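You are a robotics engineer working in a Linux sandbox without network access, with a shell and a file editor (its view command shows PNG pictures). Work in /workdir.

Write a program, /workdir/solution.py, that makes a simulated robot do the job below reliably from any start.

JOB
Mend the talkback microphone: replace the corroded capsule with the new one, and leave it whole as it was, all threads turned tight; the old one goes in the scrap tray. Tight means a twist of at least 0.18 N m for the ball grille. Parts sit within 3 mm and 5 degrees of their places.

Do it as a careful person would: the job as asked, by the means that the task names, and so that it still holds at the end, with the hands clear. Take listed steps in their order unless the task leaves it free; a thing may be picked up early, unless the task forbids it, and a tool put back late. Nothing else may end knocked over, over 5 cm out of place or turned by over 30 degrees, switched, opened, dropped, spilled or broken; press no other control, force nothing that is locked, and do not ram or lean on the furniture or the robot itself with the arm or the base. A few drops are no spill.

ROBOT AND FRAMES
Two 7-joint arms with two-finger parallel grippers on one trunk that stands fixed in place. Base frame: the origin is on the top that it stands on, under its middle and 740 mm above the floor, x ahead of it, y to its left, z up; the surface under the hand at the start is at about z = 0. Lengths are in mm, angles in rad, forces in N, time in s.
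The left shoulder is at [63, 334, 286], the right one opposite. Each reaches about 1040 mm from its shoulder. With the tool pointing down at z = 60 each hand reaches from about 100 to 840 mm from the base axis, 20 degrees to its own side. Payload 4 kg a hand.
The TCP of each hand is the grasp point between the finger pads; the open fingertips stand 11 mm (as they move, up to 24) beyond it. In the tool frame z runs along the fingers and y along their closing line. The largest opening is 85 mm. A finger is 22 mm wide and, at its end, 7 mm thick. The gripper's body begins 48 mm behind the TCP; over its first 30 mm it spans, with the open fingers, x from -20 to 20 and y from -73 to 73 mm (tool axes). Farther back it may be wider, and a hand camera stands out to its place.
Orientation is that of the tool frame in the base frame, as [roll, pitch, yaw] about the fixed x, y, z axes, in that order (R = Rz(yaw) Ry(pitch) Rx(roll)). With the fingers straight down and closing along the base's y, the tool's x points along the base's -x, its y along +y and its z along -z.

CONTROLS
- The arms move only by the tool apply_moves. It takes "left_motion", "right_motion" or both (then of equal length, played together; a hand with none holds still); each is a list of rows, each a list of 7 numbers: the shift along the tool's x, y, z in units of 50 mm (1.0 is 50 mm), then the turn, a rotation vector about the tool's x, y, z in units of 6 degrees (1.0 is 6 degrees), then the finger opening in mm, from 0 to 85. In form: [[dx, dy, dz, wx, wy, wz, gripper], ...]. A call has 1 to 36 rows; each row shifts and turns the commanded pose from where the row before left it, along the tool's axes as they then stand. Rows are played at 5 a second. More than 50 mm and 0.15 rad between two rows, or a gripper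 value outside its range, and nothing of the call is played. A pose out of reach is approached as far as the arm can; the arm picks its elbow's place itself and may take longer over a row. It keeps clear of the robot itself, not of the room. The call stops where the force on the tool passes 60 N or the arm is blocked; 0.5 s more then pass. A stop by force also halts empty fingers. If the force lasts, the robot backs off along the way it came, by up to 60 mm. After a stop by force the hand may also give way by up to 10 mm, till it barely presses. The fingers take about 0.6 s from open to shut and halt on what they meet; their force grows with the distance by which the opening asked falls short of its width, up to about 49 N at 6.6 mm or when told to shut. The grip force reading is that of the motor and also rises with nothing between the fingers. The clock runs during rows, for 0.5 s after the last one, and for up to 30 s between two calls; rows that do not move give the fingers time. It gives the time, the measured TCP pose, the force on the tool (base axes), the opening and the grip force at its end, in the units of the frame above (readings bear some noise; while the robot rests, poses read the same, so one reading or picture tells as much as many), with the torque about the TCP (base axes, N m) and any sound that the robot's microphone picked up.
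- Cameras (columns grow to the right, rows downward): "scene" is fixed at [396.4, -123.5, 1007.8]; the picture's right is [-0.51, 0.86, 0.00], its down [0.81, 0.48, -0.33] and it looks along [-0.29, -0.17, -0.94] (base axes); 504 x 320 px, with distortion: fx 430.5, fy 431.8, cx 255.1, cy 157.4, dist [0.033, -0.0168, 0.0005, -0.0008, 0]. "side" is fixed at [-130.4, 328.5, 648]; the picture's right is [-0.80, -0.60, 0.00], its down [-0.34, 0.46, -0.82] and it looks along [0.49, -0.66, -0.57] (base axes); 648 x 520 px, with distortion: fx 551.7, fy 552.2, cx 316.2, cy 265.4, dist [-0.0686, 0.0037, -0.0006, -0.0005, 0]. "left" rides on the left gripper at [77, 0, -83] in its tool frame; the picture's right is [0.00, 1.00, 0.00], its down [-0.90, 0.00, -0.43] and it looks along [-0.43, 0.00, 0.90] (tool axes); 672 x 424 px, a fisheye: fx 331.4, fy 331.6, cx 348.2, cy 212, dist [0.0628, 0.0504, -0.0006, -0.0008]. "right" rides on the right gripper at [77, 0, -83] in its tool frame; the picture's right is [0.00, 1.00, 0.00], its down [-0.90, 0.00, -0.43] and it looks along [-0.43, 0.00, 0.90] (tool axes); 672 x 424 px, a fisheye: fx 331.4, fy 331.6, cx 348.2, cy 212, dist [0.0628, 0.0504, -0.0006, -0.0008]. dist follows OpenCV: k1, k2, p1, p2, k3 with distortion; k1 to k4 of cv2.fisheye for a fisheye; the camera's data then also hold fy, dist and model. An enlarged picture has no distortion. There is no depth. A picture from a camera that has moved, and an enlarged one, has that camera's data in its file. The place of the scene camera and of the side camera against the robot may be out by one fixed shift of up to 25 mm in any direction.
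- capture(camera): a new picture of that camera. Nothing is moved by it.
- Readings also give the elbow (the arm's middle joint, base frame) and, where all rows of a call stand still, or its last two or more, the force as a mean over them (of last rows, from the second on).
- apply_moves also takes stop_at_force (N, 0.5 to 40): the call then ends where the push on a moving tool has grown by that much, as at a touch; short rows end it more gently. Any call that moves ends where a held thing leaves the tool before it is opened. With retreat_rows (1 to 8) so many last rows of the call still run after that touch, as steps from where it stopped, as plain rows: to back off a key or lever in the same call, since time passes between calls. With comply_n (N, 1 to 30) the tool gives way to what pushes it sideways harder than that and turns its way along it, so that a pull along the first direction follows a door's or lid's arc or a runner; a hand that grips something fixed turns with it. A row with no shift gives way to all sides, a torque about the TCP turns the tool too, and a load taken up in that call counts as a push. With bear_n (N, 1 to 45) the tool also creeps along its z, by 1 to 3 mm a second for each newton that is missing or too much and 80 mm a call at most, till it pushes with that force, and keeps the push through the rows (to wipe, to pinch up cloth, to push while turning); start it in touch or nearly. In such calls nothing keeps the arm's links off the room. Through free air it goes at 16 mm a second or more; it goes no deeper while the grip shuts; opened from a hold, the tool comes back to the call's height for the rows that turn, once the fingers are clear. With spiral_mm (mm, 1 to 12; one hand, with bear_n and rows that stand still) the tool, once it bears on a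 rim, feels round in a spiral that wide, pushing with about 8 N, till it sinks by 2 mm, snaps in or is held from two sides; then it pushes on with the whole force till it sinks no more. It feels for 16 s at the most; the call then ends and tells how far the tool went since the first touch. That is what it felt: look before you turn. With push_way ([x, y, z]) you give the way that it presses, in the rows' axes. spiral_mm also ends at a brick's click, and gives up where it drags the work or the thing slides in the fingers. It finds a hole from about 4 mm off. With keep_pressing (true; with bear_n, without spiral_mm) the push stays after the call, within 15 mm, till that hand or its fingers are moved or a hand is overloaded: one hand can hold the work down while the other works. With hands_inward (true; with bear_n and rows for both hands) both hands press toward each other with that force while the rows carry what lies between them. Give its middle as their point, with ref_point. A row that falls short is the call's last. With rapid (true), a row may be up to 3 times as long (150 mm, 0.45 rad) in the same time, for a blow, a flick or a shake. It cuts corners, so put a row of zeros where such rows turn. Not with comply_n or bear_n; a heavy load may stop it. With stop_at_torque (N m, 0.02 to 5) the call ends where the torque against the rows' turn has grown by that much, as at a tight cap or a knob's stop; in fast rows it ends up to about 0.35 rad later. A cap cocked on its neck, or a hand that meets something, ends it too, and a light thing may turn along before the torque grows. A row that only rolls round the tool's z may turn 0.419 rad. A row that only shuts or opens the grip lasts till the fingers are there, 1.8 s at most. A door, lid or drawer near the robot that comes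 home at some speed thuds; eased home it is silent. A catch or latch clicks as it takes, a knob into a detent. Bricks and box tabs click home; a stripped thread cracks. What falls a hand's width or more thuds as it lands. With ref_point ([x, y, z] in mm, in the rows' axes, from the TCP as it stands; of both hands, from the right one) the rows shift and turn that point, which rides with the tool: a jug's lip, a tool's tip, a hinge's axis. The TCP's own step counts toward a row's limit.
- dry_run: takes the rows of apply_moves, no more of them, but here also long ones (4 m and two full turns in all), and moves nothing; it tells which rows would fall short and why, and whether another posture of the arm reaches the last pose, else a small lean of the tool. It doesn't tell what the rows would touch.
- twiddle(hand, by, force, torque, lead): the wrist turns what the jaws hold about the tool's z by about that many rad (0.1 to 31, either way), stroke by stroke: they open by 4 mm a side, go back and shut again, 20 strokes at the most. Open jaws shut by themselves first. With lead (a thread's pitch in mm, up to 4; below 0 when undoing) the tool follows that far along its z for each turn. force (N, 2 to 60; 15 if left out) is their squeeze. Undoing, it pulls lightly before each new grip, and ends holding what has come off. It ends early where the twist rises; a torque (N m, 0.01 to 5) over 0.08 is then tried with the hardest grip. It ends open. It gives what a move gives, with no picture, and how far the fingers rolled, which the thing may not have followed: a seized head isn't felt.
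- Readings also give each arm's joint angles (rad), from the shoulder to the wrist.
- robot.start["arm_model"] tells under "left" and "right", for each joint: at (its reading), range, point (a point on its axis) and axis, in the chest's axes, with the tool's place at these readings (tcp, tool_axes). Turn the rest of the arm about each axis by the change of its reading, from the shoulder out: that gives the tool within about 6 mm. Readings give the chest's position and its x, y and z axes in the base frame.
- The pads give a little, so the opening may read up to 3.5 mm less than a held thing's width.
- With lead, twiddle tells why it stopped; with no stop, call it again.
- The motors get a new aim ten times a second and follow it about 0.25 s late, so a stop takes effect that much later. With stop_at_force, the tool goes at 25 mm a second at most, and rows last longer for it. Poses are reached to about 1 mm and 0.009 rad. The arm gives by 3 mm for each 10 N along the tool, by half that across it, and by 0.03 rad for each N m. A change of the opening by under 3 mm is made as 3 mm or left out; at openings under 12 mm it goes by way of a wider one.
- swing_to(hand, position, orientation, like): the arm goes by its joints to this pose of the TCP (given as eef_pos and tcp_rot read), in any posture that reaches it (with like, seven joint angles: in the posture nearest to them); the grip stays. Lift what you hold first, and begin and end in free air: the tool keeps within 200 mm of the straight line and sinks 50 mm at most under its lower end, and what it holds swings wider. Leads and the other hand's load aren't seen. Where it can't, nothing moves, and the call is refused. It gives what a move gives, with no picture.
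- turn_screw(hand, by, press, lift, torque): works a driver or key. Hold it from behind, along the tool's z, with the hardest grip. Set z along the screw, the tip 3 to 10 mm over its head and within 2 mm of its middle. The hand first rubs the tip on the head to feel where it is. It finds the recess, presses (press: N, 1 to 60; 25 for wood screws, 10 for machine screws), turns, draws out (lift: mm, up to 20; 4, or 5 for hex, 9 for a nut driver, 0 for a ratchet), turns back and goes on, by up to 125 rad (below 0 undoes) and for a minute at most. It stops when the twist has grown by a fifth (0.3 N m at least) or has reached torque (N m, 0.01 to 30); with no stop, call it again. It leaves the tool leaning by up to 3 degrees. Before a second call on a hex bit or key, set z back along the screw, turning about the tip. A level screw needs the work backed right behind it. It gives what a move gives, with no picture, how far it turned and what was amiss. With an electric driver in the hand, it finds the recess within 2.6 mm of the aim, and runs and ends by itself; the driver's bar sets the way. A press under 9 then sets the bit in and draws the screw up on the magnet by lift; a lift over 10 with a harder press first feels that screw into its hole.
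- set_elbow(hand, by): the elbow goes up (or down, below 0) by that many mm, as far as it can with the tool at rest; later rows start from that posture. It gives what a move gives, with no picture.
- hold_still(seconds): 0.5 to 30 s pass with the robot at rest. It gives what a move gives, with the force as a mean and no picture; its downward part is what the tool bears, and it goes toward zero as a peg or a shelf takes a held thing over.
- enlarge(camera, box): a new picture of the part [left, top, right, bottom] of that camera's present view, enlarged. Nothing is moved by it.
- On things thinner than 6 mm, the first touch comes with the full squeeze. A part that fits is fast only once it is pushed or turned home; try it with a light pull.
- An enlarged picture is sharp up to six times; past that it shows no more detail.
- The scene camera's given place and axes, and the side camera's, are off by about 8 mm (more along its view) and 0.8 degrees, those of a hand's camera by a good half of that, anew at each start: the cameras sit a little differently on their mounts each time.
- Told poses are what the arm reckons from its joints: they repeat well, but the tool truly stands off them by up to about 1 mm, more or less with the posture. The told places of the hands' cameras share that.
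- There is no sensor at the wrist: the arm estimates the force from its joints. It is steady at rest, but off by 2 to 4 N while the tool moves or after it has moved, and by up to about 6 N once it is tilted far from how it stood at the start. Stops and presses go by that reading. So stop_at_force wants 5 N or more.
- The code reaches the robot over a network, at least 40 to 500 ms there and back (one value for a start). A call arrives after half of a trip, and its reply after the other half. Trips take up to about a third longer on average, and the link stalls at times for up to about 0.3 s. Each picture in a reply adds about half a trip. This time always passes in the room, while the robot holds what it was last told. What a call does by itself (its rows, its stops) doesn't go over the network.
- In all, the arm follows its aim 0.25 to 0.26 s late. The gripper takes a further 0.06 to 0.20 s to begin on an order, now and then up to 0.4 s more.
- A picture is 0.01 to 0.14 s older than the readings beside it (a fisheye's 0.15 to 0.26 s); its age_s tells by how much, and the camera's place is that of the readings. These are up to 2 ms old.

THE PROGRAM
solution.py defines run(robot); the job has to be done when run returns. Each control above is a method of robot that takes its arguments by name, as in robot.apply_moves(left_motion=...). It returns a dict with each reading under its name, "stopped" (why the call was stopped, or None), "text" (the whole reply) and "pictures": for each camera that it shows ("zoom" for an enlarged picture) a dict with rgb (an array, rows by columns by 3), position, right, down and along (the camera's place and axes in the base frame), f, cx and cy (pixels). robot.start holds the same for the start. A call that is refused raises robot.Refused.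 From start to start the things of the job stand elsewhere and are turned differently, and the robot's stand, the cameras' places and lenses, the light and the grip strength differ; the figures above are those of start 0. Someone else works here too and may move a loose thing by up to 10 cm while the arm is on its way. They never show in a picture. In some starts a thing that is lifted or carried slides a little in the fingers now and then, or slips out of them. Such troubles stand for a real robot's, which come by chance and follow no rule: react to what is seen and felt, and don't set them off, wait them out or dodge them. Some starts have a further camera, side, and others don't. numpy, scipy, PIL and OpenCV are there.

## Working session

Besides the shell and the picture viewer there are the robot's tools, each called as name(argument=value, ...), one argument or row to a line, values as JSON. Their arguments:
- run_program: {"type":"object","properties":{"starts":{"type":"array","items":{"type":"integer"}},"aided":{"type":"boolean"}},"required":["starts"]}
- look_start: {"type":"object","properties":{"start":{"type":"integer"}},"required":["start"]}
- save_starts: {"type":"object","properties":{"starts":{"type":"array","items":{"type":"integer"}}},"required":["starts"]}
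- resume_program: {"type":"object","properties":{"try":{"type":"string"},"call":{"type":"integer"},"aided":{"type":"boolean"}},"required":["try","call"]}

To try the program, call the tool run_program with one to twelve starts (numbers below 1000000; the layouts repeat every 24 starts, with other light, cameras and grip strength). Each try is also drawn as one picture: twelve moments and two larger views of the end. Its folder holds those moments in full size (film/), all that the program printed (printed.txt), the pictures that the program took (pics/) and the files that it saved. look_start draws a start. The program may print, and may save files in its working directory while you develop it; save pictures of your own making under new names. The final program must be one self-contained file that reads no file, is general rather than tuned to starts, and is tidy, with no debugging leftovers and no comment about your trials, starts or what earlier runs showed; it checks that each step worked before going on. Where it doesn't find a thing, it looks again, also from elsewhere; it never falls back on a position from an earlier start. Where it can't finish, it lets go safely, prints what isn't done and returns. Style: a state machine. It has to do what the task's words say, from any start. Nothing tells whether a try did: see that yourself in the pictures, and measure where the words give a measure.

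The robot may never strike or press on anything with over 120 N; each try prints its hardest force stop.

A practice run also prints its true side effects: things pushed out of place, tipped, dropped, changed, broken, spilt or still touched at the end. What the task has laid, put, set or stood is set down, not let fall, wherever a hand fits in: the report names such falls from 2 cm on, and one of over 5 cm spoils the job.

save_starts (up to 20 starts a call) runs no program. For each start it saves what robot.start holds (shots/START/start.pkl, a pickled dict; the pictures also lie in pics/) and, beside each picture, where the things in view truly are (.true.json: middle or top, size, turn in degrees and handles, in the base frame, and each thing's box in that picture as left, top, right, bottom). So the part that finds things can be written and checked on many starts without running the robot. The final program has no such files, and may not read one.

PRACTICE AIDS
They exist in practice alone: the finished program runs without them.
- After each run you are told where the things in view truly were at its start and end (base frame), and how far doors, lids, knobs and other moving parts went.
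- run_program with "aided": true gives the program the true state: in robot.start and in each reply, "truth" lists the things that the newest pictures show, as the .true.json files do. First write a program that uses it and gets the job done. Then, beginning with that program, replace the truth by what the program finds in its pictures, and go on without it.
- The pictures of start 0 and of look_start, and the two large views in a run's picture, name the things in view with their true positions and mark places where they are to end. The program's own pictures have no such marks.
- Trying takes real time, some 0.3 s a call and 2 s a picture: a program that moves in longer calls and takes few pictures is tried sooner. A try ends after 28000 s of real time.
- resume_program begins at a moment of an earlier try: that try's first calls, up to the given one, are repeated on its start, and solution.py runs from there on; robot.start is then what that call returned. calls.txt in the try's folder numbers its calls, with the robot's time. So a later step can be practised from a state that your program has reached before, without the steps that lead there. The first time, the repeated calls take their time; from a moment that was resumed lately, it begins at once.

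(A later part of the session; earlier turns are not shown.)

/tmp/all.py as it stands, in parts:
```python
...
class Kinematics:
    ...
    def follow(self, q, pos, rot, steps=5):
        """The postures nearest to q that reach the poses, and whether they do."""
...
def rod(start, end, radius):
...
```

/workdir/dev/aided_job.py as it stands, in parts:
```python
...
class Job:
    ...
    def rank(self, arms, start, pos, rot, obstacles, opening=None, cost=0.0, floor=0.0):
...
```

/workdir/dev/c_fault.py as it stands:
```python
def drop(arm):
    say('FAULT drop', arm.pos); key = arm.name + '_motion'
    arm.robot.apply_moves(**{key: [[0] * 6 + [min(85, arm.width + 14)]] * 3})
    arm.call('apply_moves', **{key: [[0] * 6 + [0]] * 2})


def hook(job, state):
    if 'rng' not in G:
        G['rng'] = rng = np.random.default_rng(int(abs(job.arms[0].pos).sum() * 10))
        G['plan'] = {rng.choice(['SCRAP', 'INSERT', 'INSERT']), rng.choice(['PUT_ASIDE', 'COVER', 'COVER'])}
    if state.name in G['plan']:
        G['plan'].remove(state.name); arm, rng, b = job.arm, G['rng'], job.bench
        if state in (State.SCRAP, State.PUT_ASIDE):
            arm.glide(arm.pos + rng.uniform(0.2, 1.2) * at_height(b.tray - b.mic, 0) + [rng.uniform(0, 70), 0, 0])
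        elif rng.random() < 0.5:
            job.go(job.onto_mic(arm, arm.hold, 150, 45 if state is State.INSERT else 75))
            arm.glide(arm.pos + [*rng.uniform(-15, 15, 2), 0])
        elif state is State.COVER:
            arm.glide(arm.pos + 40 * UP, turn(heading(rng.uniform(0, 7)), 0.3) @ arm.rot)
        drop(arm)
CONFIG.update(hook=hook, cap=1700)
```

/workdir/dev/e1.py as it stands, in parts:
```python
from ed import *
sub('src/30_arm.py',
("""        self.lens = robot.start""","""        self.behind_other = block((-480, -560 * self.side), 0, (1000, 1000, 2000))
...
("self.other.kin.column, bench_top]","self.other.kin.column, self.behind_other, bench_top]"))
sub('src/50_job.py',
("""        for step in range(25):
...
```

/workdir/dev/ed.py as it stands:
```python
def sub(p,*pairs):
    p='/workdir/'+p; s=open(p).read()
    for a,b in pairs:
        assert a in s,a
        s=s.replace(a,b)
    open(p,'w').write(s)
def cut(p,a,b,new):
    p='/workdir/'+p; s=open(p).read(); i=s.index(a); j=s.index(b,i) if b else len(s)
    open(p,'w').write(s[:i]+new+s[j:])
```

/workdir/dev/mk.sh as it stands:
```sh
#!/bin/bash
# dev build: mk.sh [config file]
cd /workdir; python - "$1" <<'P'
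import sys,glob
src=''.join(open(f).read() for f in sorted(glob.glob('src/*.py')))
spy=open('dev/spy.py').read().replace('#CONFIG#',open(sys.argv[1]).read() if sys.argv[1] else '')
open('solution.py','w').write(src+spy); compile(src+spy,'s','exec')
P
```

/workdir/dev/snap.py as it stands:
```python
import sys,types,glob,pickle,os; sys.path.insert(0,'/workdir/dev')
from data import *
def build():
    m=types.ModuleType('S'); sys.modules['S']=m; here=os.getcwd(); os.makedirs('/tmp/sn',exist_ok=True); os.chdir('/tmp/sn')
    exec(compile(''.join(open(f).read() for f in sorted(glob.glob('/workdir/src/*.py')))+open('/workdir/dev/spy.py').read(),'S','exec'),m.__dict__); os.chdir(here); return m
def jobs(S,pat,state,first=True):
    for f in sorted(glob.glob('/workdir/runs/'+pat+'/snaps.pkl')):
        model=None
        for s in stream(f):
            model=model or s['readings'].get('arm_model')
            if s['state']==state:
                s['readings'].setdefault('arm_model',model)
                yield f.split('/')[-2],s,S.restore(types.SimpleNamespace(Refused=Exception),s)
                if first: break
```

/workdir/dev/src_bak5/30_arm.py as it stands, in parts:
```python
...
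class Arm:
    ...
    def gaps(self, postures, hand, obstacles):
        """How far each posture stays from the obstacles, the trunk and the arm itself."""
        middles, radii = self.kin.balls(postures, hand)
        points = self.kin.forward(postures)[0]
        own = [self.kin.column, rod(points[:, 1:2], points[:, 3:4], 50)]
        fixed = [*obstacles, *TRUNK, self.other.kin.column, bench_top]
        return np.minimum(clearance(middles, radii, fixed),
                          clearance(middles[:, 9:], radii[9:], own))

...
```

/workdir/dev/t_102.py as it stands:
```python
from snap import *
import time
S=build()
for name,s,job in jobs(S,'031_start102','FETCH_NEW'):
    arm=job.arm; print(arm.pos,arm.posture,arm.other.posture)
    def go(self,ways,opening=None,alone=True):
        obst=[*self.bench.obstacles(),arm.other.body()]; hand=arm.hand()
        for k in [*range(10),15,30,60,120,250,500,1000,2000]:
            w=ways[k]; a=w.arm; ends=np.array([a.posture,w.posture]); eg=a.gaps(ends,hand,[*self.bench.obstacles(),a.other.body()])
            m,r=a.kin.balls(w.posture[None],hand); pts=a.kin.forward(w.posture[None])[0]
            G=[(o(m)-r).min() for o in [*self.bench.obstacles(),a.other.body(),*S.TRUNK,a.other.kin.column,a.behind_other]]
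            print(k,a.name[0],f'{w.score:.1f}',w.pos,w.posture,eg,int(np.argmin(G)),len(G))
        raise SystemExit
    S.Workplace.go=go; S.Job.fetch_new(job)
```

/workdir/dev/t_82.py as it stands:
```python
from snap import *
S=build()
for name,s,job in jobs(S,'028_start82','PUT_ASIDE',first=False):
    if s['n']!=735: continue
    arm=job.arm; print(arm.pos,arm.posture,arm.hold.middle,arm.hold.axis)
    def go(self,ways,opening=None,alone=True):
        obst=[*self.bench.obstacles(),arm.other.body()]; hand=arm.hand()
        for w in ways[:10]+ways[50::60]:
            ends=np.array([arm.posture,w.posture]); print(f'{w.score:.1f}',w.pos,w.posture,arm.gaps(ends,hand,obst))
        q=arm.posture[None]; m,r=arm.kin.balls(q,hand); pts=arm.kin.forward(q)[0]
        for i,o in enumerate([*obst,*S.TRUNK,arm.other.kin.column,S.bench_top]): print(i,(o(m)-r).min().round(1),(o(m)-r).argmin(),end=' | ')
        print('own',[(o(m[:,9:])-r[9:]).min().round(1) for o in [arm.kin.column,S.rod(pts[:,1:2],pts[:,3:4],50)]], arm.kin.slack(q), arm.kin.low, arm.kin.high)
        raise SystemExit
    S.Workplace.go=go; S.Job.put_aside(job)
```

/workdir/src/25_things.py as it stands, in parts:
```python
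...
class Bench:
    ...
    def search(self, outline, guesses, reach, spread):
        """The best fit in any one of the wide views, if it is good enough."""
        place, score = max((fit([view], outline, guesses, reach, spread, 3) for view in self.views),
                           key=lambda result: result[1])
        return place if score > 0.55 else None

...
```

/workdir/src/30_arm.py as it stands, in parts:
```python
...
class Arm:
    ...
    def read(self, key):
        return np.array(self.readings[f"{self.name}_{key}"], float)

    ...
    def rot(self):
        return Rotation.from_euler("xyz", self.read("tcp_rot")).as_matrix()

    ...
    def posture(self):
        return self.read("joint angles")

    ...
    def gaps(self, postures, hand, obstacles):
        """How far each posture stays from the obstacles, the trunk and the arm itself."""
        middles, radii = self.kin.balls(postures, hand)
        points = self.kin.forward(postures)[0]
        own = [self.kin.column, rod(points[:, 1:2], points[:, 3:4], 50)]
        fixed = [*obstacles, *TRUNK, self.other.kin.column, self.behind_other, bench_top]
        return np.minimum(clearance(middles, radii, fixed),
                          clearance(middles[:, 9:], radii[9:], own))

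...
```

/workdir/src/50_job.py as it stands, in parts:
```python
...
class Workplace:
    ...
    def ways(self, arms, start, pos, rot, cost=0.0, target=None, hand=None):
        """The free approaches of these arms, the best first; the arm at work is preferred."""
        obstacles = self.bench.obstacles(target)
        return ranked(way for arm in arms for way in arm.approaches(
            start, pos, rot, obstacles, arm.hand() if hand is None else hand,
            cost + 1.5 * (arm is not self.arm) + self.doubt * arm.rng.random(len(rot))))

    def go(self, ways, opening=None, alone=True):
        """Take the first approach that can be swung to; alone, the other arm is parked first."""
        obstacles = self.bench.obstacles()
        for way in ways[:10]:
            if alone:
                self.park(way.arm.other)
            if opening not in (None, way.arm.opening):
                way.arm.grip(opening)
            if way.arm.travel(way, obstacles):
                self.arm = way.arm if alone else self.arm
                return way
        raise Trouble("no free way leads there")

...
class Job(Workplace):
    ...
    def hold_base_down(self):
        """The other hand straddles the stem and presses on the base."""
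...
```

```bash
cd /workdir/dev && cat > e3.py <<'E'
from ed import *
sub('src/30_arm.py',
("self.other.kin.column, self.behind_other, bench_top]","self.other.kin.column, bench_top]"),
("""        own = [self.kin.column, rod(points[:, 1:2], points[:, 3:4], 50)]
""","""        own = [self.kin.column, rod(points[:, 1:2], points[:, 3:4], 50), self.behind_other]
"""),
('''        """How far each posture stays from the obstacles, the trunk and the arm itself."""''','''        """How far each posture stays from the obstacles and from the robot itself."""'''))
sub('src/50_job.py',
('''        """Take the first approach that can be swung to; alone, the other arm is parked first."""
''','''        """Take an approach that can be swung to; alone, the other arm is parked first.

        Neighbours in the ranking are much alike, so the tries skip down it by growing steps.
        """
'''),
("        for way in ways[:10]:\n","        for way in [ways[2 ** step // 2] for step in range(len(ways).bit_length() + 1)\n                    if 2 ** step // 2 < len(ways)]:\n"))
E
python - <<'E'
s=open('e3.py').read()
s=s.replace('''"        for way in [ways[2 ** step // 2] for step in range(len(ways).bit_length() + 1)\\n                    if 2 ** step // 2 < len(ways)]:\\n"''','''"        for way in [way for rank, way in enumerate(ways) if rank < 4 or rank.bit_count() == 1]:\\n"''')
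open('e3.py','w').write(s)
E
python e3.py && cd .. && grep -n -A16 "def go" src/50_job.py && python dev/t_102.py | head -3 && python dev/t_82.py | head -3
```

```text
43:    def go(self, ways, opening=None, alone=True):
44-        """Take an approach that can be swung to; alone, the other arm is parked first.
45-
46-        Neighbours in the ranking are much alike, so the tries skip down it by growing steps.
47-        """
48-        obstacles = self.bench.obstacles()
49-        for way in [way for rank, way in enumerate(ways) if rank < 4 or rank.bit_count() == 1]:
50-            if alone:
51-                self.park(way.arm.other)
52-            if opening not in (None, way.arm.opening):
53-                way.arm.grip(opening)
54-            if way.arm.travel(way, obstacles):
55-                self.arm = way.arm if alone else self.arm
56-                return way
57-        raise Trouble("no free way leads there")
58-
59-    def park(self, arm):
[205.6 200.7 235.4] [ 1.85  0.85  1.22  1.24 -0.79  1.54 -0.94] [-1.39  0.1  -0.01  1.35  0.    1.68  0.33]
0 r 2.2 [227. 328. 250.] [ 1.35  1.1   0.36  0.2  -0.34  1.85 -1.02] [ 6.38 60.16] 12 13
1 r 2.3 [227. 328. 250.] [ 1.35  1.1   0.36  0.2  -0.34  1.85 -0.76] [ 6.38 60.16] 12 13
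[  56.1 -197.6   81.8] [ 2.34  1.34  1.07  1.06 -0.22  1.48 -2.03] [-0.18 -0.    5.74] [0.64 0.   0.77]
11.1 [ 220.   -123.83   32.88] [ 1.46  1.13  0.38  0.83 -0.09  1.89  0.4 ] [-252.6    47.17]
11.1 [ 260.   -123.83   32.88] [ 1.39  1.16  0.38  0.75 -0.06  1.91  0.46] [-252.6   64.6]
```

```bash
cd /workdir && dev/mk.sh dev/c_fault.py
```

```text
(no output)
```

run_program(
  starts=[68,71,74,76,80,82,93,102],
  aided=true,
)

```text
start 68: the program ran to its end; ended at 3061 s after 1514 calls; force stops 0; side effects: mr dead was dropped, not set down; picture: runs/032_start68/film.png
truly, at the start (base frame, mm): new capsule middle [193.0, 553.0, 12.0], turned 50.0 degrees; ball grille middle [255.0, 250.0, 156.0], turned -90.0 degrees; scrap top [241.0, 43.0, 4.0], turned -61.0 degrees; scrap tray middle [241.0, 43.0, 13.0], turned -61.0 degrees; blue patch plug middle [380.0, -136.0, 7.0], turned 2.0 degrees; maple block middle [660.0, -40.0, 135.0], turned 90.0 degrees; blue patch plug middle [340.0, -136.0, 7.0], turned 2.0 degrees; purple patch plug middle [420.0, -136.0, 7.0], turned 2.0 degrees; yellow patch plug middle [300.0, -136.0, 7.0], turned 2.0 degrees; purple patch plug middle [460.0, -136.0, 7.0], turned 2.0 degrees; red patch plug middle [260.0, 635.0, 7.0], turned -178.0 degrees; yellow patch plug middle [260.0, -136.0, 7.0], turned 2.0 degrees; red patch plug middle [300.0, 635.0, 7.0], turned -178.0 degrees; red patch lead middle [281.0, 759.0, 3.0]; green patch plug middle [340.0, 635.0, 7.0], turned -178.0 degrees; middle fret middle [565.0, 300.0, 146.0], slid to 0.0 (shut 0.0, open 2.0)
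truly, at the end (base frame, mm): new capsule middle [255.0, 250.0, 146.0], turned -62.0 degrees; ball grille middle [483.0, 1.0, 28.0], turned -13.0 degrees; corroded capsule middle [249.0, -3.0, 15.0], turned 149.0 degrees; scrap top [237.0, 41.0, 4.0], turned -62.0 degrees; red patch plug middle [260.0, 635.0, 7.0], turned -178.0 degrees
truly, parts that move: middle fret slides from 0 (shut) to 2 (open) mm: 0 at the start, 0 to 0 on the way, 0 at the end; fret press lever turns from 0 (shut) to 100 (open) degrees: -0 at the start, -0 to -0 on the way, -0 at the end; fret press ram slides from 0 (shut) to 25 (open) mm: 0 at the start, 0 to 0 on the way, 0 at the end
SCRAP: the right hand has lost its load
COVER: the right hand has lost its load
INSPECT: the ball grille is not in sight
INSPECT: the ball grille is not in sight
INSPECT: the ball grille is not in sight
INSPECT: the ball grille is not in sight
INSPECT: the ball grille is not in sight
INSPECT: the ball grille is not in sight
INSPECT: the ball grille is not in sight
Not done: the ball grille is not screwed tight over the new capsule
survey calibrate unscrew put_aside pull scrap! recover fetch_old scrap fetch_old fetch_new insert press fetch_grille cover! recover inspect! recover inspect! recover inspect! recover inspect! recover inspect! recover inspect! recover inspect! give_up finish

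start 71: the program ran to its end; ended at 2798 s after 1521 calls; force stops 0; side effects: mr dead was dropped, not set down; picture: runs/032_start71/film.png
truly, at the start (base frame, mm): new capsule middle [294.0, 544.0, 12.0], turned 1.0 degrees; ball grille middle [255.0, 250.0, 156.0], turned -90.0 degrees; scrap top [215.0, 55.0, 4.0], turned -70.0 degrees; microphone leaflet middle [417.0, 222.0, 143.0], turned -91.0 degrees; scrap tray middle [215.0, 55.0, 13.0], turned -70.0 degrees; maple block middle [660.0, -40.0, 135.0], turned 90.0 degrees; blue patch plug middle [380.0, -136.0, 7.0], turned 2.0 degrees; blue patch plug middle [340.0, -136.0, 7.0], turned 2.0 degrees; purple patch plug middle [420.0, -136.0, 7.0], turned 2.0 degrees; yellow patch plug middle [300.0, -136.0, 7.0], turned 2.0 degrees; purple patch plug middle [460.0, -136.0, 7.0], turned 2.0 degrees; middle fret middle [565.0, 300.0, 146.0], slid to 0.0 (shut 0.0, open 2.0); talkback microphone middle [255.0, 250.0, 68.0], turned -90.0 degrees; yellow patch plug middle [260.0, -136.0, 7.0], turned 2.0 degrees; guitar neck middle [565.0, 300.0, 133.0], turned 90.0 degrees; green patch plug middle [380.0, 635.0, 7.0], turned -178.0 degrees
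truly, at the end (base frame, mm): new capsule middle [255.0, 250.0, 146.0], turned 88.0 degrees; ball grille middle [255.0, 250.0, 156.0], turned -55.0 degrees; corroded capsule middle [209.0, 57.0, 16.0], turned 124.0 degrees; scrap top [212.0, 63.0, 4.0], turned -66.0 degrees; red patch plug middle [260.0, 635.0, 7.0], turned -178.0 degrees
truly, parts that move: middle fret slides from 0 (shut) to 2 (open) mm: 0 at the start, 0 to 0 on the way, 0 at the end; fret press lever turns from 0 (shut) to 100 (open) degrees: -0 at the start, -0 to -0 on the way, -0 at the end; fret press ram slides from 0 (shut) to 25 (open) mm: 0 at the start, 0 to 0 on the way, 0 at the end
SCRAP: the right hand has lost its load
COVER: the right hand has lost its load
FETCH_GRILLE: the fingers missed the ball grille
FETCH_GRILLE: the ball grille is no longer in its place
FETCH_GRILLE: the ball grille is no longer in its place
The microphone is mended.
survey calibrate unscrew put_aside pull scrap! recover fetch_old scrap fetch_old fetch_new insert press fetch_grille cover! recover fetch_grille put_aside fetch_grille! recover fetch_grille put_aside fetch_grille put_aside fetch_grille! recover fetch_grille! recover fetch_grille put_aside fetch_grille put_aside fetch_grille put_aside fetch_grille put_aside fetch_grille put_aside fetch_grille put_aside fetch_grille put_aside fetch_grille put_aside fetch_grille put_aside fetch_grille put_aside fetch_grille put_aside fetch_grille put_aside fetch_grille cover tighten finish

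start 74: the program ran to its end; ended at 2759 s after 1547 calls; force stops 0; side effects: none; picture: runs/032_start74/film.png
truly, at the start (base frame, mm): new capsule middle [303.0, 526.0, 12.0], turned 134.0 degrees; ball grille middle [255.0, 250.0, 156.0], turned -90.0 degrees; scrap top [221.0, 59.0, 4.0], turned -89.0 degrees; fret press lever middle [700.0, 340.0, 470.0], turned to -0.0 degrees (shut 0.0, open 100.0); middle fret middle [565.0, 300.0, 146.0], slid to 0.0 (shut 0.0, open 2.0); microphone leaflet middle [415.0, 308.0, 143.0], turned -91.0 degrees; guitar neck middle [565.0, 300.0, 133.0], turned 90.0 degrees; fret press ram middle [731.0, 300.0, 271.0], slid to 0.0 (shut 0.0, open 25.0); maple block middle [660.0, -40.0, 135.0], turned 90.0 degrees; scrap tray middle [221.0, 59.0, 13.0], turned -89.0 degrees; talkback microphone middle [255.0, 250.0, 68.0], turned -90.0 degrees; blue patch plug middle [380.0, -136.0, 7.0], turned 2.0 degrees; blue patch plug middle [340.0, -136.0, 7.0], turned 2.0 degrees; purple patch plug middle [420.0, -136.0, 7.0], turned 2.0 degrees; yellow patch plug middle [300.0, -136.0, 7.0], turned 2.0 degrees; purple patch plug middle [460.0, -136.0, 7.0], turned 2.0 degrees
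truly, at the end (base frame, mm): new capsule middle [256.0, 251.0, 146.0], turned 19.0 degrees; ball grille middle [256.0, 251.0, 156.0], turned -163.0 degrees; corroded capsule middle [218.0, 62.0, 21.0], turned -93.0 degrees; scrap top [219.0, 63.0, 4.0], turned -90.0 degrees; red patch plug middle [260.0, 635.0, 7.0], turned -178.0 degrees
truly, parts that move: fret press lever turns from 0 (shut) to 100 (open) degrees: -0 at the start, -0 to -0 on the way, -0 at the end; middle fret slides from 0 (shut) to 2 (open) mm: 0 at the start, 0 to 0 on the way, 0 at the end; fret press ram slides from 0 (shut) to 25 (open) mm: 0 at the start, 0 to 0 on the way, 0 at the end
PULL: the fingers missed the corroded capsule
INSERT: the left hand has lost its load
COVER: the right hand has lost its load
FETCH_GRILLE: the ball grille is no longer in its place
FETCH_GRILLE: the right hand has lost its load
The microphone is mended.
survey calibrate unscrew put_aside pull scrap fetch_old pull! recover fetch_new insert! recover fetch_new put_aside fetch_new insert press fetch_grille cover! recover fetch_grille put_aside fetch_grille put_aside fetch_grille! recover fetch_grille put_aside fetch_grille put_aside fetch_grille put_aside fetch_grille put_aside fetch_grille put_aside fetch_grille put_aside fetch_grille put_aside fetch_grille put_aside fetch_grille! recover fetch_grille put_aside fetch_grille put_aside fetch_grille put_aside fetch_grille put_aside fetch_grille cover tighten finish

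start 76: the program ran to its end; ended at 1592 s after 966 calls; force stops 0; side effects: none; picture: runs/032_start76/film.png
truly, at the start (base frame, mm): new capsule middle [335.0, 365.0, 12.0], turned 137.0 degrees; ball grille middle [255.0, 250.0, 156.0], turned -90.0 degrees; scrap top [234.0, 56.0, 4.0], turned -76.0 degrees; microphone leaflet middle [428.0, 215.0, 143.0], turned -92.0 degrees; scrap tray middle [234.0, 56.0, 13.0], turned -76.0 degrees; blue patch plug middle [380.0, -136.0, 7.0], turned 2.0 degrees; maple block middle [660.0, -40.0, 135.0], turned 90.0 degrees; blue patch plug middle [340.0, -136.0, 7.0], turned 2.0 degrees; purple patch plug middle [420.0, -136.0, 7.0], turned 2.0 degrees; yellow patch plug middle [300.0, -136.0, 7.0], turned 2.0 degrees; purple patch plug middle [460.0, -136.0, 7.0], turned 2.0 degrees; yellow patch plug middle [260.0, -136.0, 7.0], turned 2.0 degrees; talkback microphone middle [255.0, 250.0, 68.0], turned -90.0 degrees; guitar neck middle [565.0, 300.0, 133.0], turned 90.0 degrees; fret press lever middle [700.0, 340.0, 470.0], turned to -0.0 degrees (shut 0.0, open 100.0); blue patch lead middle [360.0, -259.0, 3.0]
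truly, at the end (base frame, mm): 
truly, parts that move: fret press lever turns from 0 (shut) to 100 (open) degrees: -0 at the start, -0 to -0 on the way, -0 at the end
PUT_ASIDE: the right hand has lost its load
SCRAP: the right hand has lost its load
The microphone is mended.
survey calibrate unscrew put_aside! recover fetch_grille put_aside pull scrap! recover fetch_old scrap fetch_old fetch_new put_aside fetch_new insert press fetch_grille put_aside fetch_grille put_aside fetch_grille put_aside fetch_grille put_aside fetch_grille cover tighten finish

start 80: the program ran to its end; ended at 1107 s after 654 calls; force stops 0; side effects: none; picture: runs/032_start80/film.png
truly, at the start (base frame, mm): new capsule middle [315.0, 551.0, 12.0], turned 3.0 degrees; ball grille middle [255.0, 250.0, 156.0], turned -90.0 degrees; scrap top [221.0, 56.0, 4.0], turned -75.0 degrees; microphone leaflet middle [427.0, 256.0, 143.0], turned -91.0 degrees; middle fret middle [565.0, 300.0, 146.0], slid to 0.0 (shut 0.0, open 2.0); guitar neck middle [565.0, 300.0, 133.0], turned 90.0 degrees; fret press lever middle [700.0, 340.0, 470.0], turned to -0.0 degrees (shut 0.0, open 100.0); scrap tray middle [221.0, 56.0, 13.0], turned -75.0 degrees; fret press ram middle [731.0, 300.0, 271.0], slid to 0.0 (shut 0.0, open 25.0); polishing cloth middle [698.0, 697.0, 121.0], its own corners [[783.0, 813.0, 121.0], [588.0, 785.0, 121.0], [616.0, 588.0, 121.0], [811.0, 616.0, 121.0]], 100% lying open; maple block middle [660.0, -40.0, 135.0], turned 90.0 degrees; blue patch plug middle [380.0, -135.0, 7.0], turned 2.0 degrees; blue patch plug middle [340.0, -135.0, 7.0], turned 2.0 degrees; purple patch plug middle [420.0, -135.0, 7.0], turned 2.0 degrees; yellow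 patch plug middle [300.0, -135.0, 7.0], turned 2.0 degrees; talkback microphone middle [255.0, 250.0, 68.0], turned -90.0 degrees
truly, at the end (base frame, mm): new capsule middle [254.0, 250.0, 146.0], turned 97.0 degrees; ball grille middle [254.0, 250.0, 156.0], turned 17.0 degrees; corroded capsule middle [221.0, 58.0, 21.0], turned -93.0 degrees; scrap top [219.0, 59.0, 4.0], turned -74.0 degrees; red patch plug middle [260.0, 635.0, 7.0], turned -178.0 degrees
truly, parts that move: middle fret slides from 0 (shut) to 2 (open) mm: 0 at the start, 0 to 0 on the way, 0 at the end; fret press lever turns from 0 (shut) to 100 (open) degrees: -0 at the start, -0 to -0 on the way, -0 at the end; fret press ram slides from 0 (shut) to 25 (open) mm: 0 at the start, 0 to 0 on the way, 0 at the end
FETCH_NEW: the new capsule is no longer in its place
INSERT: the left hand has lost its load
COVER: the right hand has lost its load
The microphone is mended.
survey calibrate unscrew put_aside pull scrap fetch_old fetch_new! recover fetch_new insert! recover fetch_new insert press fetch_grille cover! recover fetch_grille cover tighten finish

start 82: the program ran to its end; ended at 2289 s after 1342 calls; force stops 0; side effects: none; picture: runs/032_start82/film.png
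truly, at the start (base frame, mm): new capsule middle [247.0, 312.0, 12.0], turned -174.0 degrees; ball grille middle [205.0, 200.0, 156.0], turned -90.0 degrees; scrap top [185.0, 1.0, 4.0], turned -92.0 degrees; microphone leaflet middle [369.0, 219.0, 143.0], turned -93.0 degrees; middle fret middle [515.0, 250.0, 146.0], slid to 0.0 (shut 0.0, open 2.0); guitar neck middle [515.0, 250.0, 133.0], turned 90.0 degrees; maple block middle [610.0, -90.0, 135.0], turned 90.0 degrees; fret press lever middle [650.0, 290.0, 470.0], turned to -0.0 degrees (shut 0.0, open 100.0); fret press ram middle [681.0, 250.0, 271.0], slid to 0.0 (shut 0.0, open 25.0); green patch plug middle [330.0, 585.0, 7.0], turned -178.0 degrees; scrap tray middle [185.0, 1.0, 13.0], turned -92.0 degrees; talkback microphone middle [205.0, 200.0, 68.0], turned -90.0 degrees; green patch plug middle [290.0, 585.0, 7.0], turned -178.0 degrees; polishing cloth middle [649.0, 647.0, 121.0], its own corners [[734.0, 763.0, 121.0], [538.0, 734.0, 121.0], [566.0, 538.0, 121.0], [761.0, 566.0, 121.0]], 100% lying open; red patch plug middle [250.0, 585.0, 7.0], turned -178.0 degrees; purple patch plug middle [370.0, -186.0, 7.0], turned 2.0 degrees
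truly, at the end (base frame, mm): new capsule middle [206.0, 199.0, 146.0], turned -159.0 degrees; ball grille middle [206.0, 199.0, 156.0], turned -142.0 degrees; corroded capsule middle [189.0, 5.0, 21.0], turned -106.0 degrees; scrap top [187.0, 4.0, 4.0], turned -93.0 degrees; red patch plug middle [210.0, 585.0, 7.0], turned -178.0 degrees; red patch lead middle [231.0, 709.0, 3.0]; red patch plug middle [250.0, 585.0, 7.0], turned -178.0 degrees
truly, parts that move: middle fret slides from 0 (shut) to 2 (open) mm: 0 at the start, 0 to 0 on the way, 0 at the end; fret press lever turns from 0 (shut) to 100 (open) degrees: -0 at the start, -0 to -0 on the way, -0 at the end; fret press ram slides from 0 (shut) to 25 (open) mm: 0 at the start, 0 to 0 on the way, 0 at the end
PUT_ASIDE: the right hand has lost its load
INSERT: the right hand has lost its load
FETCH_GRILLE: the ball grille is no longer in its place
The microphone is mended.
survey calibrate unscrew put_aside! recover pull scrap fetch_old fetch_new put_aside fetch_new insert! recover fetch_new insert press fetch_grille put_aside fetch_grille put_aside fetch_grille put_aside fetch_grille put_aside fetch_grille put_aside fetch_grille! recover fetch_grille put_aside fetch_grille put_aside fetch_grille put_aside fetch_grille put_aside fetch_grille put_aside fetch_grille put_aside fetch_grille put_aside fetch_grille put_aside fetch_grille cover tighten finish

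start 93: the program ran to its end; ended at 1546 s after 746 calls; force stops 0; side effects: none; picture: runs/032_start93/film.png
truly, at the start (base frame, mm): new capsule middle [191.0, 460.0, 12.0], turned -167.0 degrees; ball grille middle [255.0, 250.0, 156.0], turned -90.0 degrees; scrap top [237.0, 59.0, 4.0], turned -93.0 degrees; microphone leaflet middle [419.0, 252.0, 143.0], turned -90.0 degrees; scrap tray middle [237.0, 59.0, 13.0], turned -93.0 degrees; maple block middle [660.0, -40.0, 135.0], turned 90.0 degrees; blue patch plug middle [380.0, -136.0, 7.0], turned 2.0 degrees; blue patch plug middle [340.0, -136.0, 7.0], turned 2.0 degrees; purple patch plug middle [420.0, -136.0, 7.0], turned 2.0 degrees; yellow patch plug middle [300.0, -136.0, 7.0], turned 2.0 degrees; purple patch plug middle [460.0, -136.0, 7.0], turned 2.0 degrees; yellow patch plug middle [260.0, -136.0, 7.0], turned 2.0 degrees; talkback microphone middle [255.0, 250.0, 68.0], turned -90.0 degrees; guitar neck middle [565.0, 300.0, 133.0], turned 90.0 degrees; red patch plug middle [260.0, 635.0, 7.0], turned -178.0 degrees; blue patch lead middle [360.0, -259.0, 3.0]
truly, at the end (base frame, mm): new capsule middle [255.0, 250.0, 146.0], turned 85.0 degrees; ball grille middle [255.0, 250.0, 156.0], turned 113.0 degrees; corroded capsule middle [233.0, 63.0, 16.0], turned 90.0 degrees; scrap top [232.0, 57.0, 4.0], turned -90.0 degrees; red patch plug middle [260.0, 635.0, 7.0], turned -178.0 degrees
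truly, parts that move: fret press ram slides from 0 (shut) to 25 (open) mm: 0 at the start, 0 to 0 on the way, 0 at the end
PUT_ASIDE: the right hand has lost its load
SCRAP: the right hand has lost its load
FETCH_OLD: the corroded capsule is no longer in its place
FETCH_OLD: the corroded capsule is no longer in its place
The microphone is mended.
survey calibrate unscrew put_aside! recover pull scrap! recover fetch_old! recover fetch_old! recover fetch_old scrap fetch_old fetch_new insert press fetch_grille put_aside fetch_grille put_aside fetch_grille cover tighten finish

start 102: the program ran to its end; ended at 1560 s after 780 calls; force stops 0; side effects: none; picture: runs/032_start102/film.png
truly, at the start (base frame, mm): new capsule middle [226.0, 326.0, 12.0], turned 29.0 degrees; ball grille middle [205.0, 200.0, 156.0], turned -90.0 degrees; scrap top [163.0, 1.0, 4.0], turned -113.0 degrees; middle fret middle [515.0, 250.0, 146.0], slid to 0.0 (shut 0.0, open 2.0); guitar neck middle [515.0, 250.0, 133.0], turned 90.0 degrees; fret press lever middle [650.0, 290.0, 470.0], turned to -0.0 degrees (shut 0.0, open 100.0); fret press ram middle [681.0, 250.0, 271.0], slid to 0.0 (shut 0.0, open 25.0); microphone leaflet middle [366.0, 220.0, 143.0], turned -87.0 degrees; polishing cloth middle [649.0, 647.0, 121.0], its own corners [[734.0, 763.0, 121.0], [538.0, 734.0, 121.0], [566.0, 538.0, 121.0], [761.0, 566.0, 121.0]], 100% lying open; green patch plug middle [330.0, 585.0, 7.0], turned -178.0 degrees; green patch plug middle [290.0, 585.0, 7.0], turned -178.0 degrees; maple block middle [610.0, -90.0, 135.0], turned 90.0 degrees; capsule board middle [218.0, 415.0, 7.0], turned -90.0 degrees; red patch plug middle [250.0, 585.0, 7.0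], turned -178.0 degrees; talkback microphone middle [205.0, 200.0, 68.0], turned -90.0 degrees; red patch plug middle [210.0, 585.0, 7.0], turned -178.0 degrees
truly, at the end (base frame, mm): new capsule middle [206.0, 200.0, 146.0], turned -67.0 degrees; ball grille middle [436.0, -96.0, 26.0], turned 150.0 degrees; corroded capsule middle [162.0, 3.0, 21.0], turned -106.0 degrees; scrap top [163.0, 1.0, 4.0], turned -113.0 degrees; red patch plug middle [210.0, 585.0, 7.0], turned -178.0 degrees; red patch lead middle [231.0, 709.0, 3.0]; red patch plug middle [250.0, 585.0, 7.0], turned -178.0 degrees
truly, parts that move: middle fret slides from 0 (shut) to 2 (open) mm: 0 at the start, 0 to 0 on the way, 0 at the end; fret press lever turns from 0 (shut) to 100 (open) degrees: -0 at the start, -0 to -0 on the way, -0 at the end; fret press ram slides from 0 (shut) to 25 (open) mm: 0 at the start, 0 to 0 on the way, 0 at the end
PULL: the left arm was stopped on its way: stopped (left hand): the arm was blocked (arm near the robot's body); the commanded pose is now the measured one
INSERT: the right hand has lost its load
COVER: the right hand has lost its load
FETCH_GRILLE: no free way leads there
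FETCH_GRILLE: no free way leads there
FETCH_GRILLE: no free way leads there
FETCH_GRILLE: no free way leads there
FETCH_GRILLE: no free way leads there
FETCH_GRILLE: no free way leads there
FETCH_GRILLE: no free way leads there
Not done: the ball grille is not screwed tight over the new capsule
survey calibrate unscrew put_aside pull! recover pull scrap fetch_old fetch_new insert! recover fetch_new insert press fetch_grille cover! recover fetch_grille! recover fetch_grille! recover fetch_grille! recover fetch_grille! recover fetch_grille! recover fetch_grille! recover fetch_grille! give_up finish
```

```bash
cd /workdir && for r in 71 74 82; do echo "== $r"; awk '/STATE FETCH_GRILLE/{f=1} /STATE PUT_ASIDE/{if(f)printf "P"} /fit measure grille_outline/{last=$0} /go pick_up/{if(f){match(last,/\[ ?[-0-9. ]+\] score/); printf "\n%s %s ", substr(last,RSTART,RLENGTH-6), $6 $7}} /truth ball grille/{if(f)printf " %s",$NF}' runs/032_start$r/log.txt | cut -c1-120; echo; done; grep -B9 -A1 "TROUBLE the left arm was stopped" runs/032_start102/log.txt | cut -c1-220
```

```text
== 71

[320.23 -60.2   28.6   -0.    -1.57] [('r',1.6),  0 17 78 147
[ 321.86 -163.61   26.6     0.33    1.29] [('l',20.9),  147 147P 134 103 83 83 83 147
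[311.6    1.25  26.6    0.55   1.7 ] [('r',35.2),  154 147
[310.85   1.44  26.6    0.54   1.76] [('r',34.5),  147P 153 167 167 167
[320.37 -79.98  26.6    0.     1.8 ] [('r',22.6),  167P 72 87 92 90 90 90 148
[179.05 -51.78  26.6    0.1    1.81] [('l',23.6), 
[179.15 -51.91  26.6    0.1    1.8 ] [('l',23.9), 
[178.64 -53.15  26.6    0.09   1.82] [('r',23.2),  148 148P 117 62 65 102 107 80 80 80 147 147
[288.23 -11.78  26.6   -0.54   1.3 ] [('r',17.5),  147 147P 121 97 91 91 91 90
[362.58 -59.09  26.6   -0.52  -3.14] [('r',14.8),  90 90P 90 90 90 90
[281.48 -58.41  26.6   -1.06  -3.13] [('r',12.7),  90P 90 90 90 90
[ 180.65 -160.29   26.6    -0.52    3.15] [('r',11.5),  90 90P 90 90 90 90
[278.68 -59.38  26.6    0.01  -3.14] [('r',12.3),  90 90P 90 90 90 90
[221.55 -79.03  26.6    0.    -3.12] [('r',11.6),  90 90P 90 91 91 91 90
[319.52 -57.64  26.6    1.03   3.15] [('r',12.5),  90 90P 90 90 90 90
[256.75 -62.95  26.6    0.5    3.16] [('r',11.7),  90P 91 91 91 90 90
[353.28 -51.63  26.6    1.04  -3.07] [('r',12.2),  90 90P 92 92 92 90 90
[274.03 -67.91  26.6    0.51   3.13] [('r',12.9),  90 90P 89 89 89 90 90
[335.64 -62.28  26.6    1.54  -1.6 ] [('r',5.7),  90 90P 87 68 54 28 2 2 2 0
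[259.47 -58.91  28.6    0.    -1.57] [('r',2.1),  0 0 4 3 1 0 0 0 0 0 0 0 0 0 0 0 0 0 0 0 0 0 0 0 0 0 0 0 0 0 0 0 0 0 0 

== 74

[359.89 -20.09  28.6    0.    -1.57] [('r',1.5),  0 0 17 83 123 123
[128.1   51.23  26.59   0.3    2.55] [('r',15.3),  123P 90 90 90 90
[294.94 -61.51  26.6    0.53   3.14] [('r',11.5),  90P 89 89 89 90
[345.42  22.94  26.6    1.06   3.11] [('r',11.5),  137 147
[398.08 -45.94  26.6   -0.26   1.87] [('r',24.8),  147 147P 171 171 171 167
[324.46 -59.61  26.6   -0.02   1.79] [('r',22.8),  167P 172 137 103 90 90 90 90
[340.68  20.81  26.6    0.63  -3.13] [('r',12.2),  90 90P 91 93 93 90
[340.47 -60.18  26.6    1.05   3.15] [('r',11.4),  90 90P 90 90 90 90
[340.29  39.78  26.6    1.05  -3.11] [('r',11.5),  90 90P 118 118 118 123
[341.76 -45.15  26.59   0.8    2.29] [('r',14.2),  122 122P 90 90 90 90
[344.23  37.65  26.6   -0.52   3.14] [('r',13.7),  90P 90 90 90 90
[339.48 -54.17  26.6   -0.53  -3.13] [('r',12.0),  90 90P 90 87 90 91 90 90 90
[344.36  41.96  26.6    1.06   3.12] [('r',11.7),  159 167
[363.07   4.41  26.6    0.15   1.64] [('r',19.6),  167 167P 137 116 88 88 88 168 167
[362.55 -75.25  26.6    0.18   1.43] [('r',19.5),  167 167P 128 108 95 90 90 93 90
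[339.01  16.76  26.6   -1.58  -0.  ] [('r',13.1),  90P 90 90 90 90
[338.51 -61.3   26.6   -1.57  -0.  ] [('r',11.8),  90 90P 87 53 7 4 4 0
[338.65  22.24  28.6    0.    -1.57] [('r',1.9),  0 0 6 0 0 0 0 0 1 1 1 1 1 1 1 0 0 0 0 0 0 0 0 0 0 0 0 0 0 0 0 0 0 0 0 

== 82

[126.85 172.    26.6    0.38   2.58] [('r',22.0),  122 122P 119 102 92 92 92 90
[ 294.58 -100.75   26.6     1.15    3.13] [('r',12.5),  90 90P 90 90 90 90
[ 241.98 -117.53   26.6     0.54    3.15] [('r',12.6),  90 90P 91 91 91 90 90
[290.21 -65.7   26.6    1.05   3.11] [('r',12.7),  90 90P 89 89 89 90
[ 238.53 -127.47   26.6     0.51   -3.12] [('r',12.5),  90 90P 91 91 91 90
[296.95 -61.99  26.6    1.05   3.13] [('r',12.7),  75
[ 352.98 -100.6    26.6     0.22   -2.88] [('r',12.8),  75 75P 90 90 90 90 90
[279.81 -76.83  26.6    0.     3.14] [('r',12.4),  90 90P 90 90 90 90
[ 214.75 -117.03   26.6    -1.03   -3.14] [('r',12.2),  90P 90 90 90 90
[ 294.19 -102.36   26.6    -1.05    0.06] [('r',11.1),  90 90P 88 88 88 147
[223.07 -98.78  26.6   -0.46   1.49] [('r',16.7),  145 145P 133 106 82 83 83 83 167
[ 313.68 -139.26   26.6     0.06    1.79] [('r',25.9),  167 167P 179 179 179 179
[300.04 -80.38  26.6   -0.     1.58] [('l',22.0),  180P 172 132 101 90 90 90 90
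[ 238.71 -120.91   26.6    -1.58   -1.56] [('r',5.4),  90P 85 52 23 0 1 1 0
[ 137.97 -160.12   28.6    -0.     -1.57] [('r',3.0),  0 0 11 10 8 7 0 0 0 0 0 0 0 0 0 0 0 0 0 0 0 0 0 0 0 0 0 0 0 0 0 0

  333.8 #177       truth talkback microphone [205.0, 200.0, 70.0] -88.0 0
  336.8 #178   r rows11 [ 0.   -0.03  9.  ] 0.00 g0 -> [204.9 199.9 165.1] F [ 2.29 -1.66  1.69] Tz 0.05 w 22.3 q7 -0.949 el 554  pop
  336.8 #178       truth corroded capsule [205.0, 200.0, 147.0] -87.0 1
  336.8 #178       truth talkback microphone [206.0, 200.0, 68.0] -88.0 0
  336.8 #178    go hold_base_down 33 [('l', 4.0), ('l', 4.5), ('l', 4.5)]
  338.6 #179   l rows2 [0. 0. 0.] 0.00 g70 -> [130.4 680.  430.4] F [-0.26 -0.78  0.55] Tz -0.01 w 70.5 q7 0.323 el 704  
  347.6 #180   l swing -> [283.7 390.6 646. ] F [ 1.6 -0.4  1.5] Tz 0.4 w 70.5 q [-0.3  -0.65 -0.48  1.65  0.64  1.33 -0.38] like 0.02  
  357.4 #182   l swing -> [   3.8  173.2 1003. ] F [-1.2  0.7  2.1] Tz 0.25 w 70.5 q [ 0.6  -0.74 -0.71  1.17  1.06  0.95 -0.42] like 0.54  
  361.0 #184   l swing -> [ 11.   94.2 871.6] F [-1.   0.8  2.8] Tz 0.22 w 70.5 q [ 0.62 -0.72 -0.91  1.31  0.96  1.16 -0.77] like 0.83 stopped (left hand): the arm was blocked (arm near the robot's body); the commanded 
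  361.0 #184 TROUBLE the left arm was stopped on its way: stopped (left hand): the arm was blocked (arm near the robot's body); the commanded pose is now the measured one
  361.0 #184 STATE RECOVER mic [205.18 200.64   0.  ]
```

```bash
cd /workdir && python - <<'E'
import glob,re,numpy as np
sc=[]
for f in sorted(glob.glob('runs/0[23]*/log.txt')):
    for l in open(f):
        if 'fit inspect socket_outline' in l: sc.append((float(re.search(r'score (-?[\d.]+)',l)[1]),f[5:8]+f[-10:-8]))
s=np.array([a for a,_ in sc]); print(np.histogram(s,np.arange(0,1.05,.1))[0]); print([x for x in sorted(sc) if .55<x[0]<.85])
hi=[]
for f in sorted(glob.glob('runs/0[23]*/log.txt')):
    who=None;z=0
    for l in open(f):
        if '   go ' in l:
            if z>650: hi.append((f[5:8]+f[-10:-8],who,round(z)))
            who=l.split()[3]; z=0
        m=re.search(r'swing -> \[([^\]]+)\]',l)
        if m: z=max(z,float(m[1].split()[2]))
print(len(hi),hi)
E
cat > dev/t_base.py <<'E'
from snap import *
import time
S=build(); out=[]
for name,s,job in jobs(S,'0[23][0-9]*','PULL'):
    if name[:3] not in('021','025','028','031','032'): continue
    arm=job.arm; mic=job.bench.mic
    q,_=arm.kin.follow(arm.posture[None],(mic+163*S.UP)[None],arm.rot[None],12)
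    arm.readings[arm.name+'_joint angles']=q[0]; arm.readings[arm.name+'_eef_pos']=mic+163*S.UP; arm.readings[arm.name+'_gripper_width']=22.5
    H=arm.other; Z=[]; tries=[0]
    def call(control,**k):
        if control=='swing_to':
            Z.append(k['position'][2]); H.readings[H.name+'_joint angles']=k['like']; H.readings[H.name+'_eef_pos']=k['position']; H.readings[H.name+'_tcp_rot']=k['orientation']
        return dict(stopped=None)
    H.call=call; T=H.travel
    def travel(*a): tries[0]+=1; return T(*a)
    H.travel=travel
    def creep(*a): raise StopIteration
    H.creep=creep; t=time.time()
    try: job.hold_base_down()
    except StopIteration: out.append(f"{name[-2:]}:{tries[0]}/{len(Z)}/{max(Z):.0f}/{time.time()-t:.0f}s")
    except S.Trouble as e: out.append(f"{name[-2:]}:FAIL{tries[0]}/{time.time()-t:.0f}s")
print(' '.join(out))
E
timeout 500 python dev/t_base.py
```

```text
[ 36 192  51   0   0   0  18  17  15 209]
[(0.62, '02882'), (0.64, '03274'), (0.65, '03274'), (0.65, '03276'), (0.66, '02048'), (0.66, '02591'), (0.66, '02774'), (0.66, '02774'), (0.68, '02774'), (0.68, '02774'), (0.69, '02874'), (0.7, '02048'), (0.7, '02048'), (0.7, '02591'), (0.7, '02774'), (0.7, '02774'), (0.7, '02876'), (0.7, '02876'), (0.71, '03276'), (0.71, '03276'), (0.72, '02876'), (0.72, '02877'), (0.73, '02048'), (0.73, '02774'), (0.73, '02774'), (0.74, '02874'), (0.74, '02892'), (0.76, '02774'), (0.76, '03274'), (0.77, '02872'), (0.78, '02874'), (0.78, '02876'), (0.78, '02882'), (0.79, '02048'), (0.79, '02872'), (0.8, '02776'), (0.81, '02774'), (0.81, '02774'), (0.82, '02048'), (0.82, '02780'), (0.83, '02048')]
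55 [('02048', 'park', 786), ('02150', 'park', 683), ('02159', 'park', 714), ('02565', 'park', 941), ('02565', 'park', 672), ('02588', 'lookouts', 905), ('02588', 'park', 784), ('02588', 'lookouts', 760), ('02588', 'lookouts', 663), ('02590', 'park', 683), ('02591', 'park', 661), ('02768', 'park', 729), ('02768', 'lookouts', 808), ('02771', 'over_mic', 836), ('02771', 'lookouts', 688), ('02771', 'lookouts', 739), ('02771', 'lookouts', 667), ('02771', 'park', 703), ('02771', 'pick_up', 672), ('02772', 'lookouts', 762), ('02772', 'park', 705), ('02772', 'park', 758), ('02772', 'lookouts', 1046), ('02772', 'park', 771), ('02774', 'park', 848), ('02774', 'park', 863), ('02776', 'park', 846), ('02776', 'lookouts', 697), ('02776', 'park', 674), ('02777', 'lookouts', 733), ('02779', 'park', 780), ('02779', 'park', 1122), ('02779', 'put_aside', 690), ('02780', 'lookouts', 695), ('02780', 'lookouts', 818), ('02780', 'lookouts', 1021), ('02780', 'park', 715), ('02871', 'park', 750), ('02874', 'park', 681), ('02876', 'park', 759), ('02877', 'lookouts', 723), ('02882', 'park', 724), ('02882', 'over_mic', 657), ('02882', 'park', 1079), ('02892', 'park', 729), ('03202', 'hold_base_down', 1003), ('03268', 'park', 806), ('03268', 'lookouts', 1002), ('03268', 'lookouts', 686), ('03271', 'park', 670), ('03271', 'put_aside', 715), ('03271', 'park', 697), ('03274', 'park', 678), ('03276', 'park', 654), ('03276', 'pick_up', 1040)]
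48:6/7/881/19s 50:1/1/95/1s 52:1/3/177/1s 57:1/3/172/1s 59:1/3/188/1s 62:1/4/190/1s 69:1/3/186/1s 70:1/3/185/1s 73:1/4/401/1s 75:1/4/673/2s 53:1/3/185/1s 55:1/4/219/1s 56:1/3/183/1s 58:1/4/219/1s 60:1/3/172/1s 61:1/3/184/1s 63:1/3/254/0s 65:1/7/480/2s 78:2/5/187/4s 88:1/3/187/1s 90:1/4/170/1s 91:1/3/173/1s 68:1/6/412/1s 71:1/3/186/1s 72:8/5/471/22s 74:1/2/123/1s 76:1/3/175/1s 77:1/3/186/1s 80:1/6/406/1s 82:1/5/175/1s 92:5/1/101/13s 93:1/3/187/1s 02:2/6/582/6s 02:2/7/668/5s 68:1/6/420/1s 71:1/3/186/1s 74:1/3/113/1s 76:1/4/175/1s 80:1/3/174/1s 82:1/5/171/1s 93:1/3/187/1s
```

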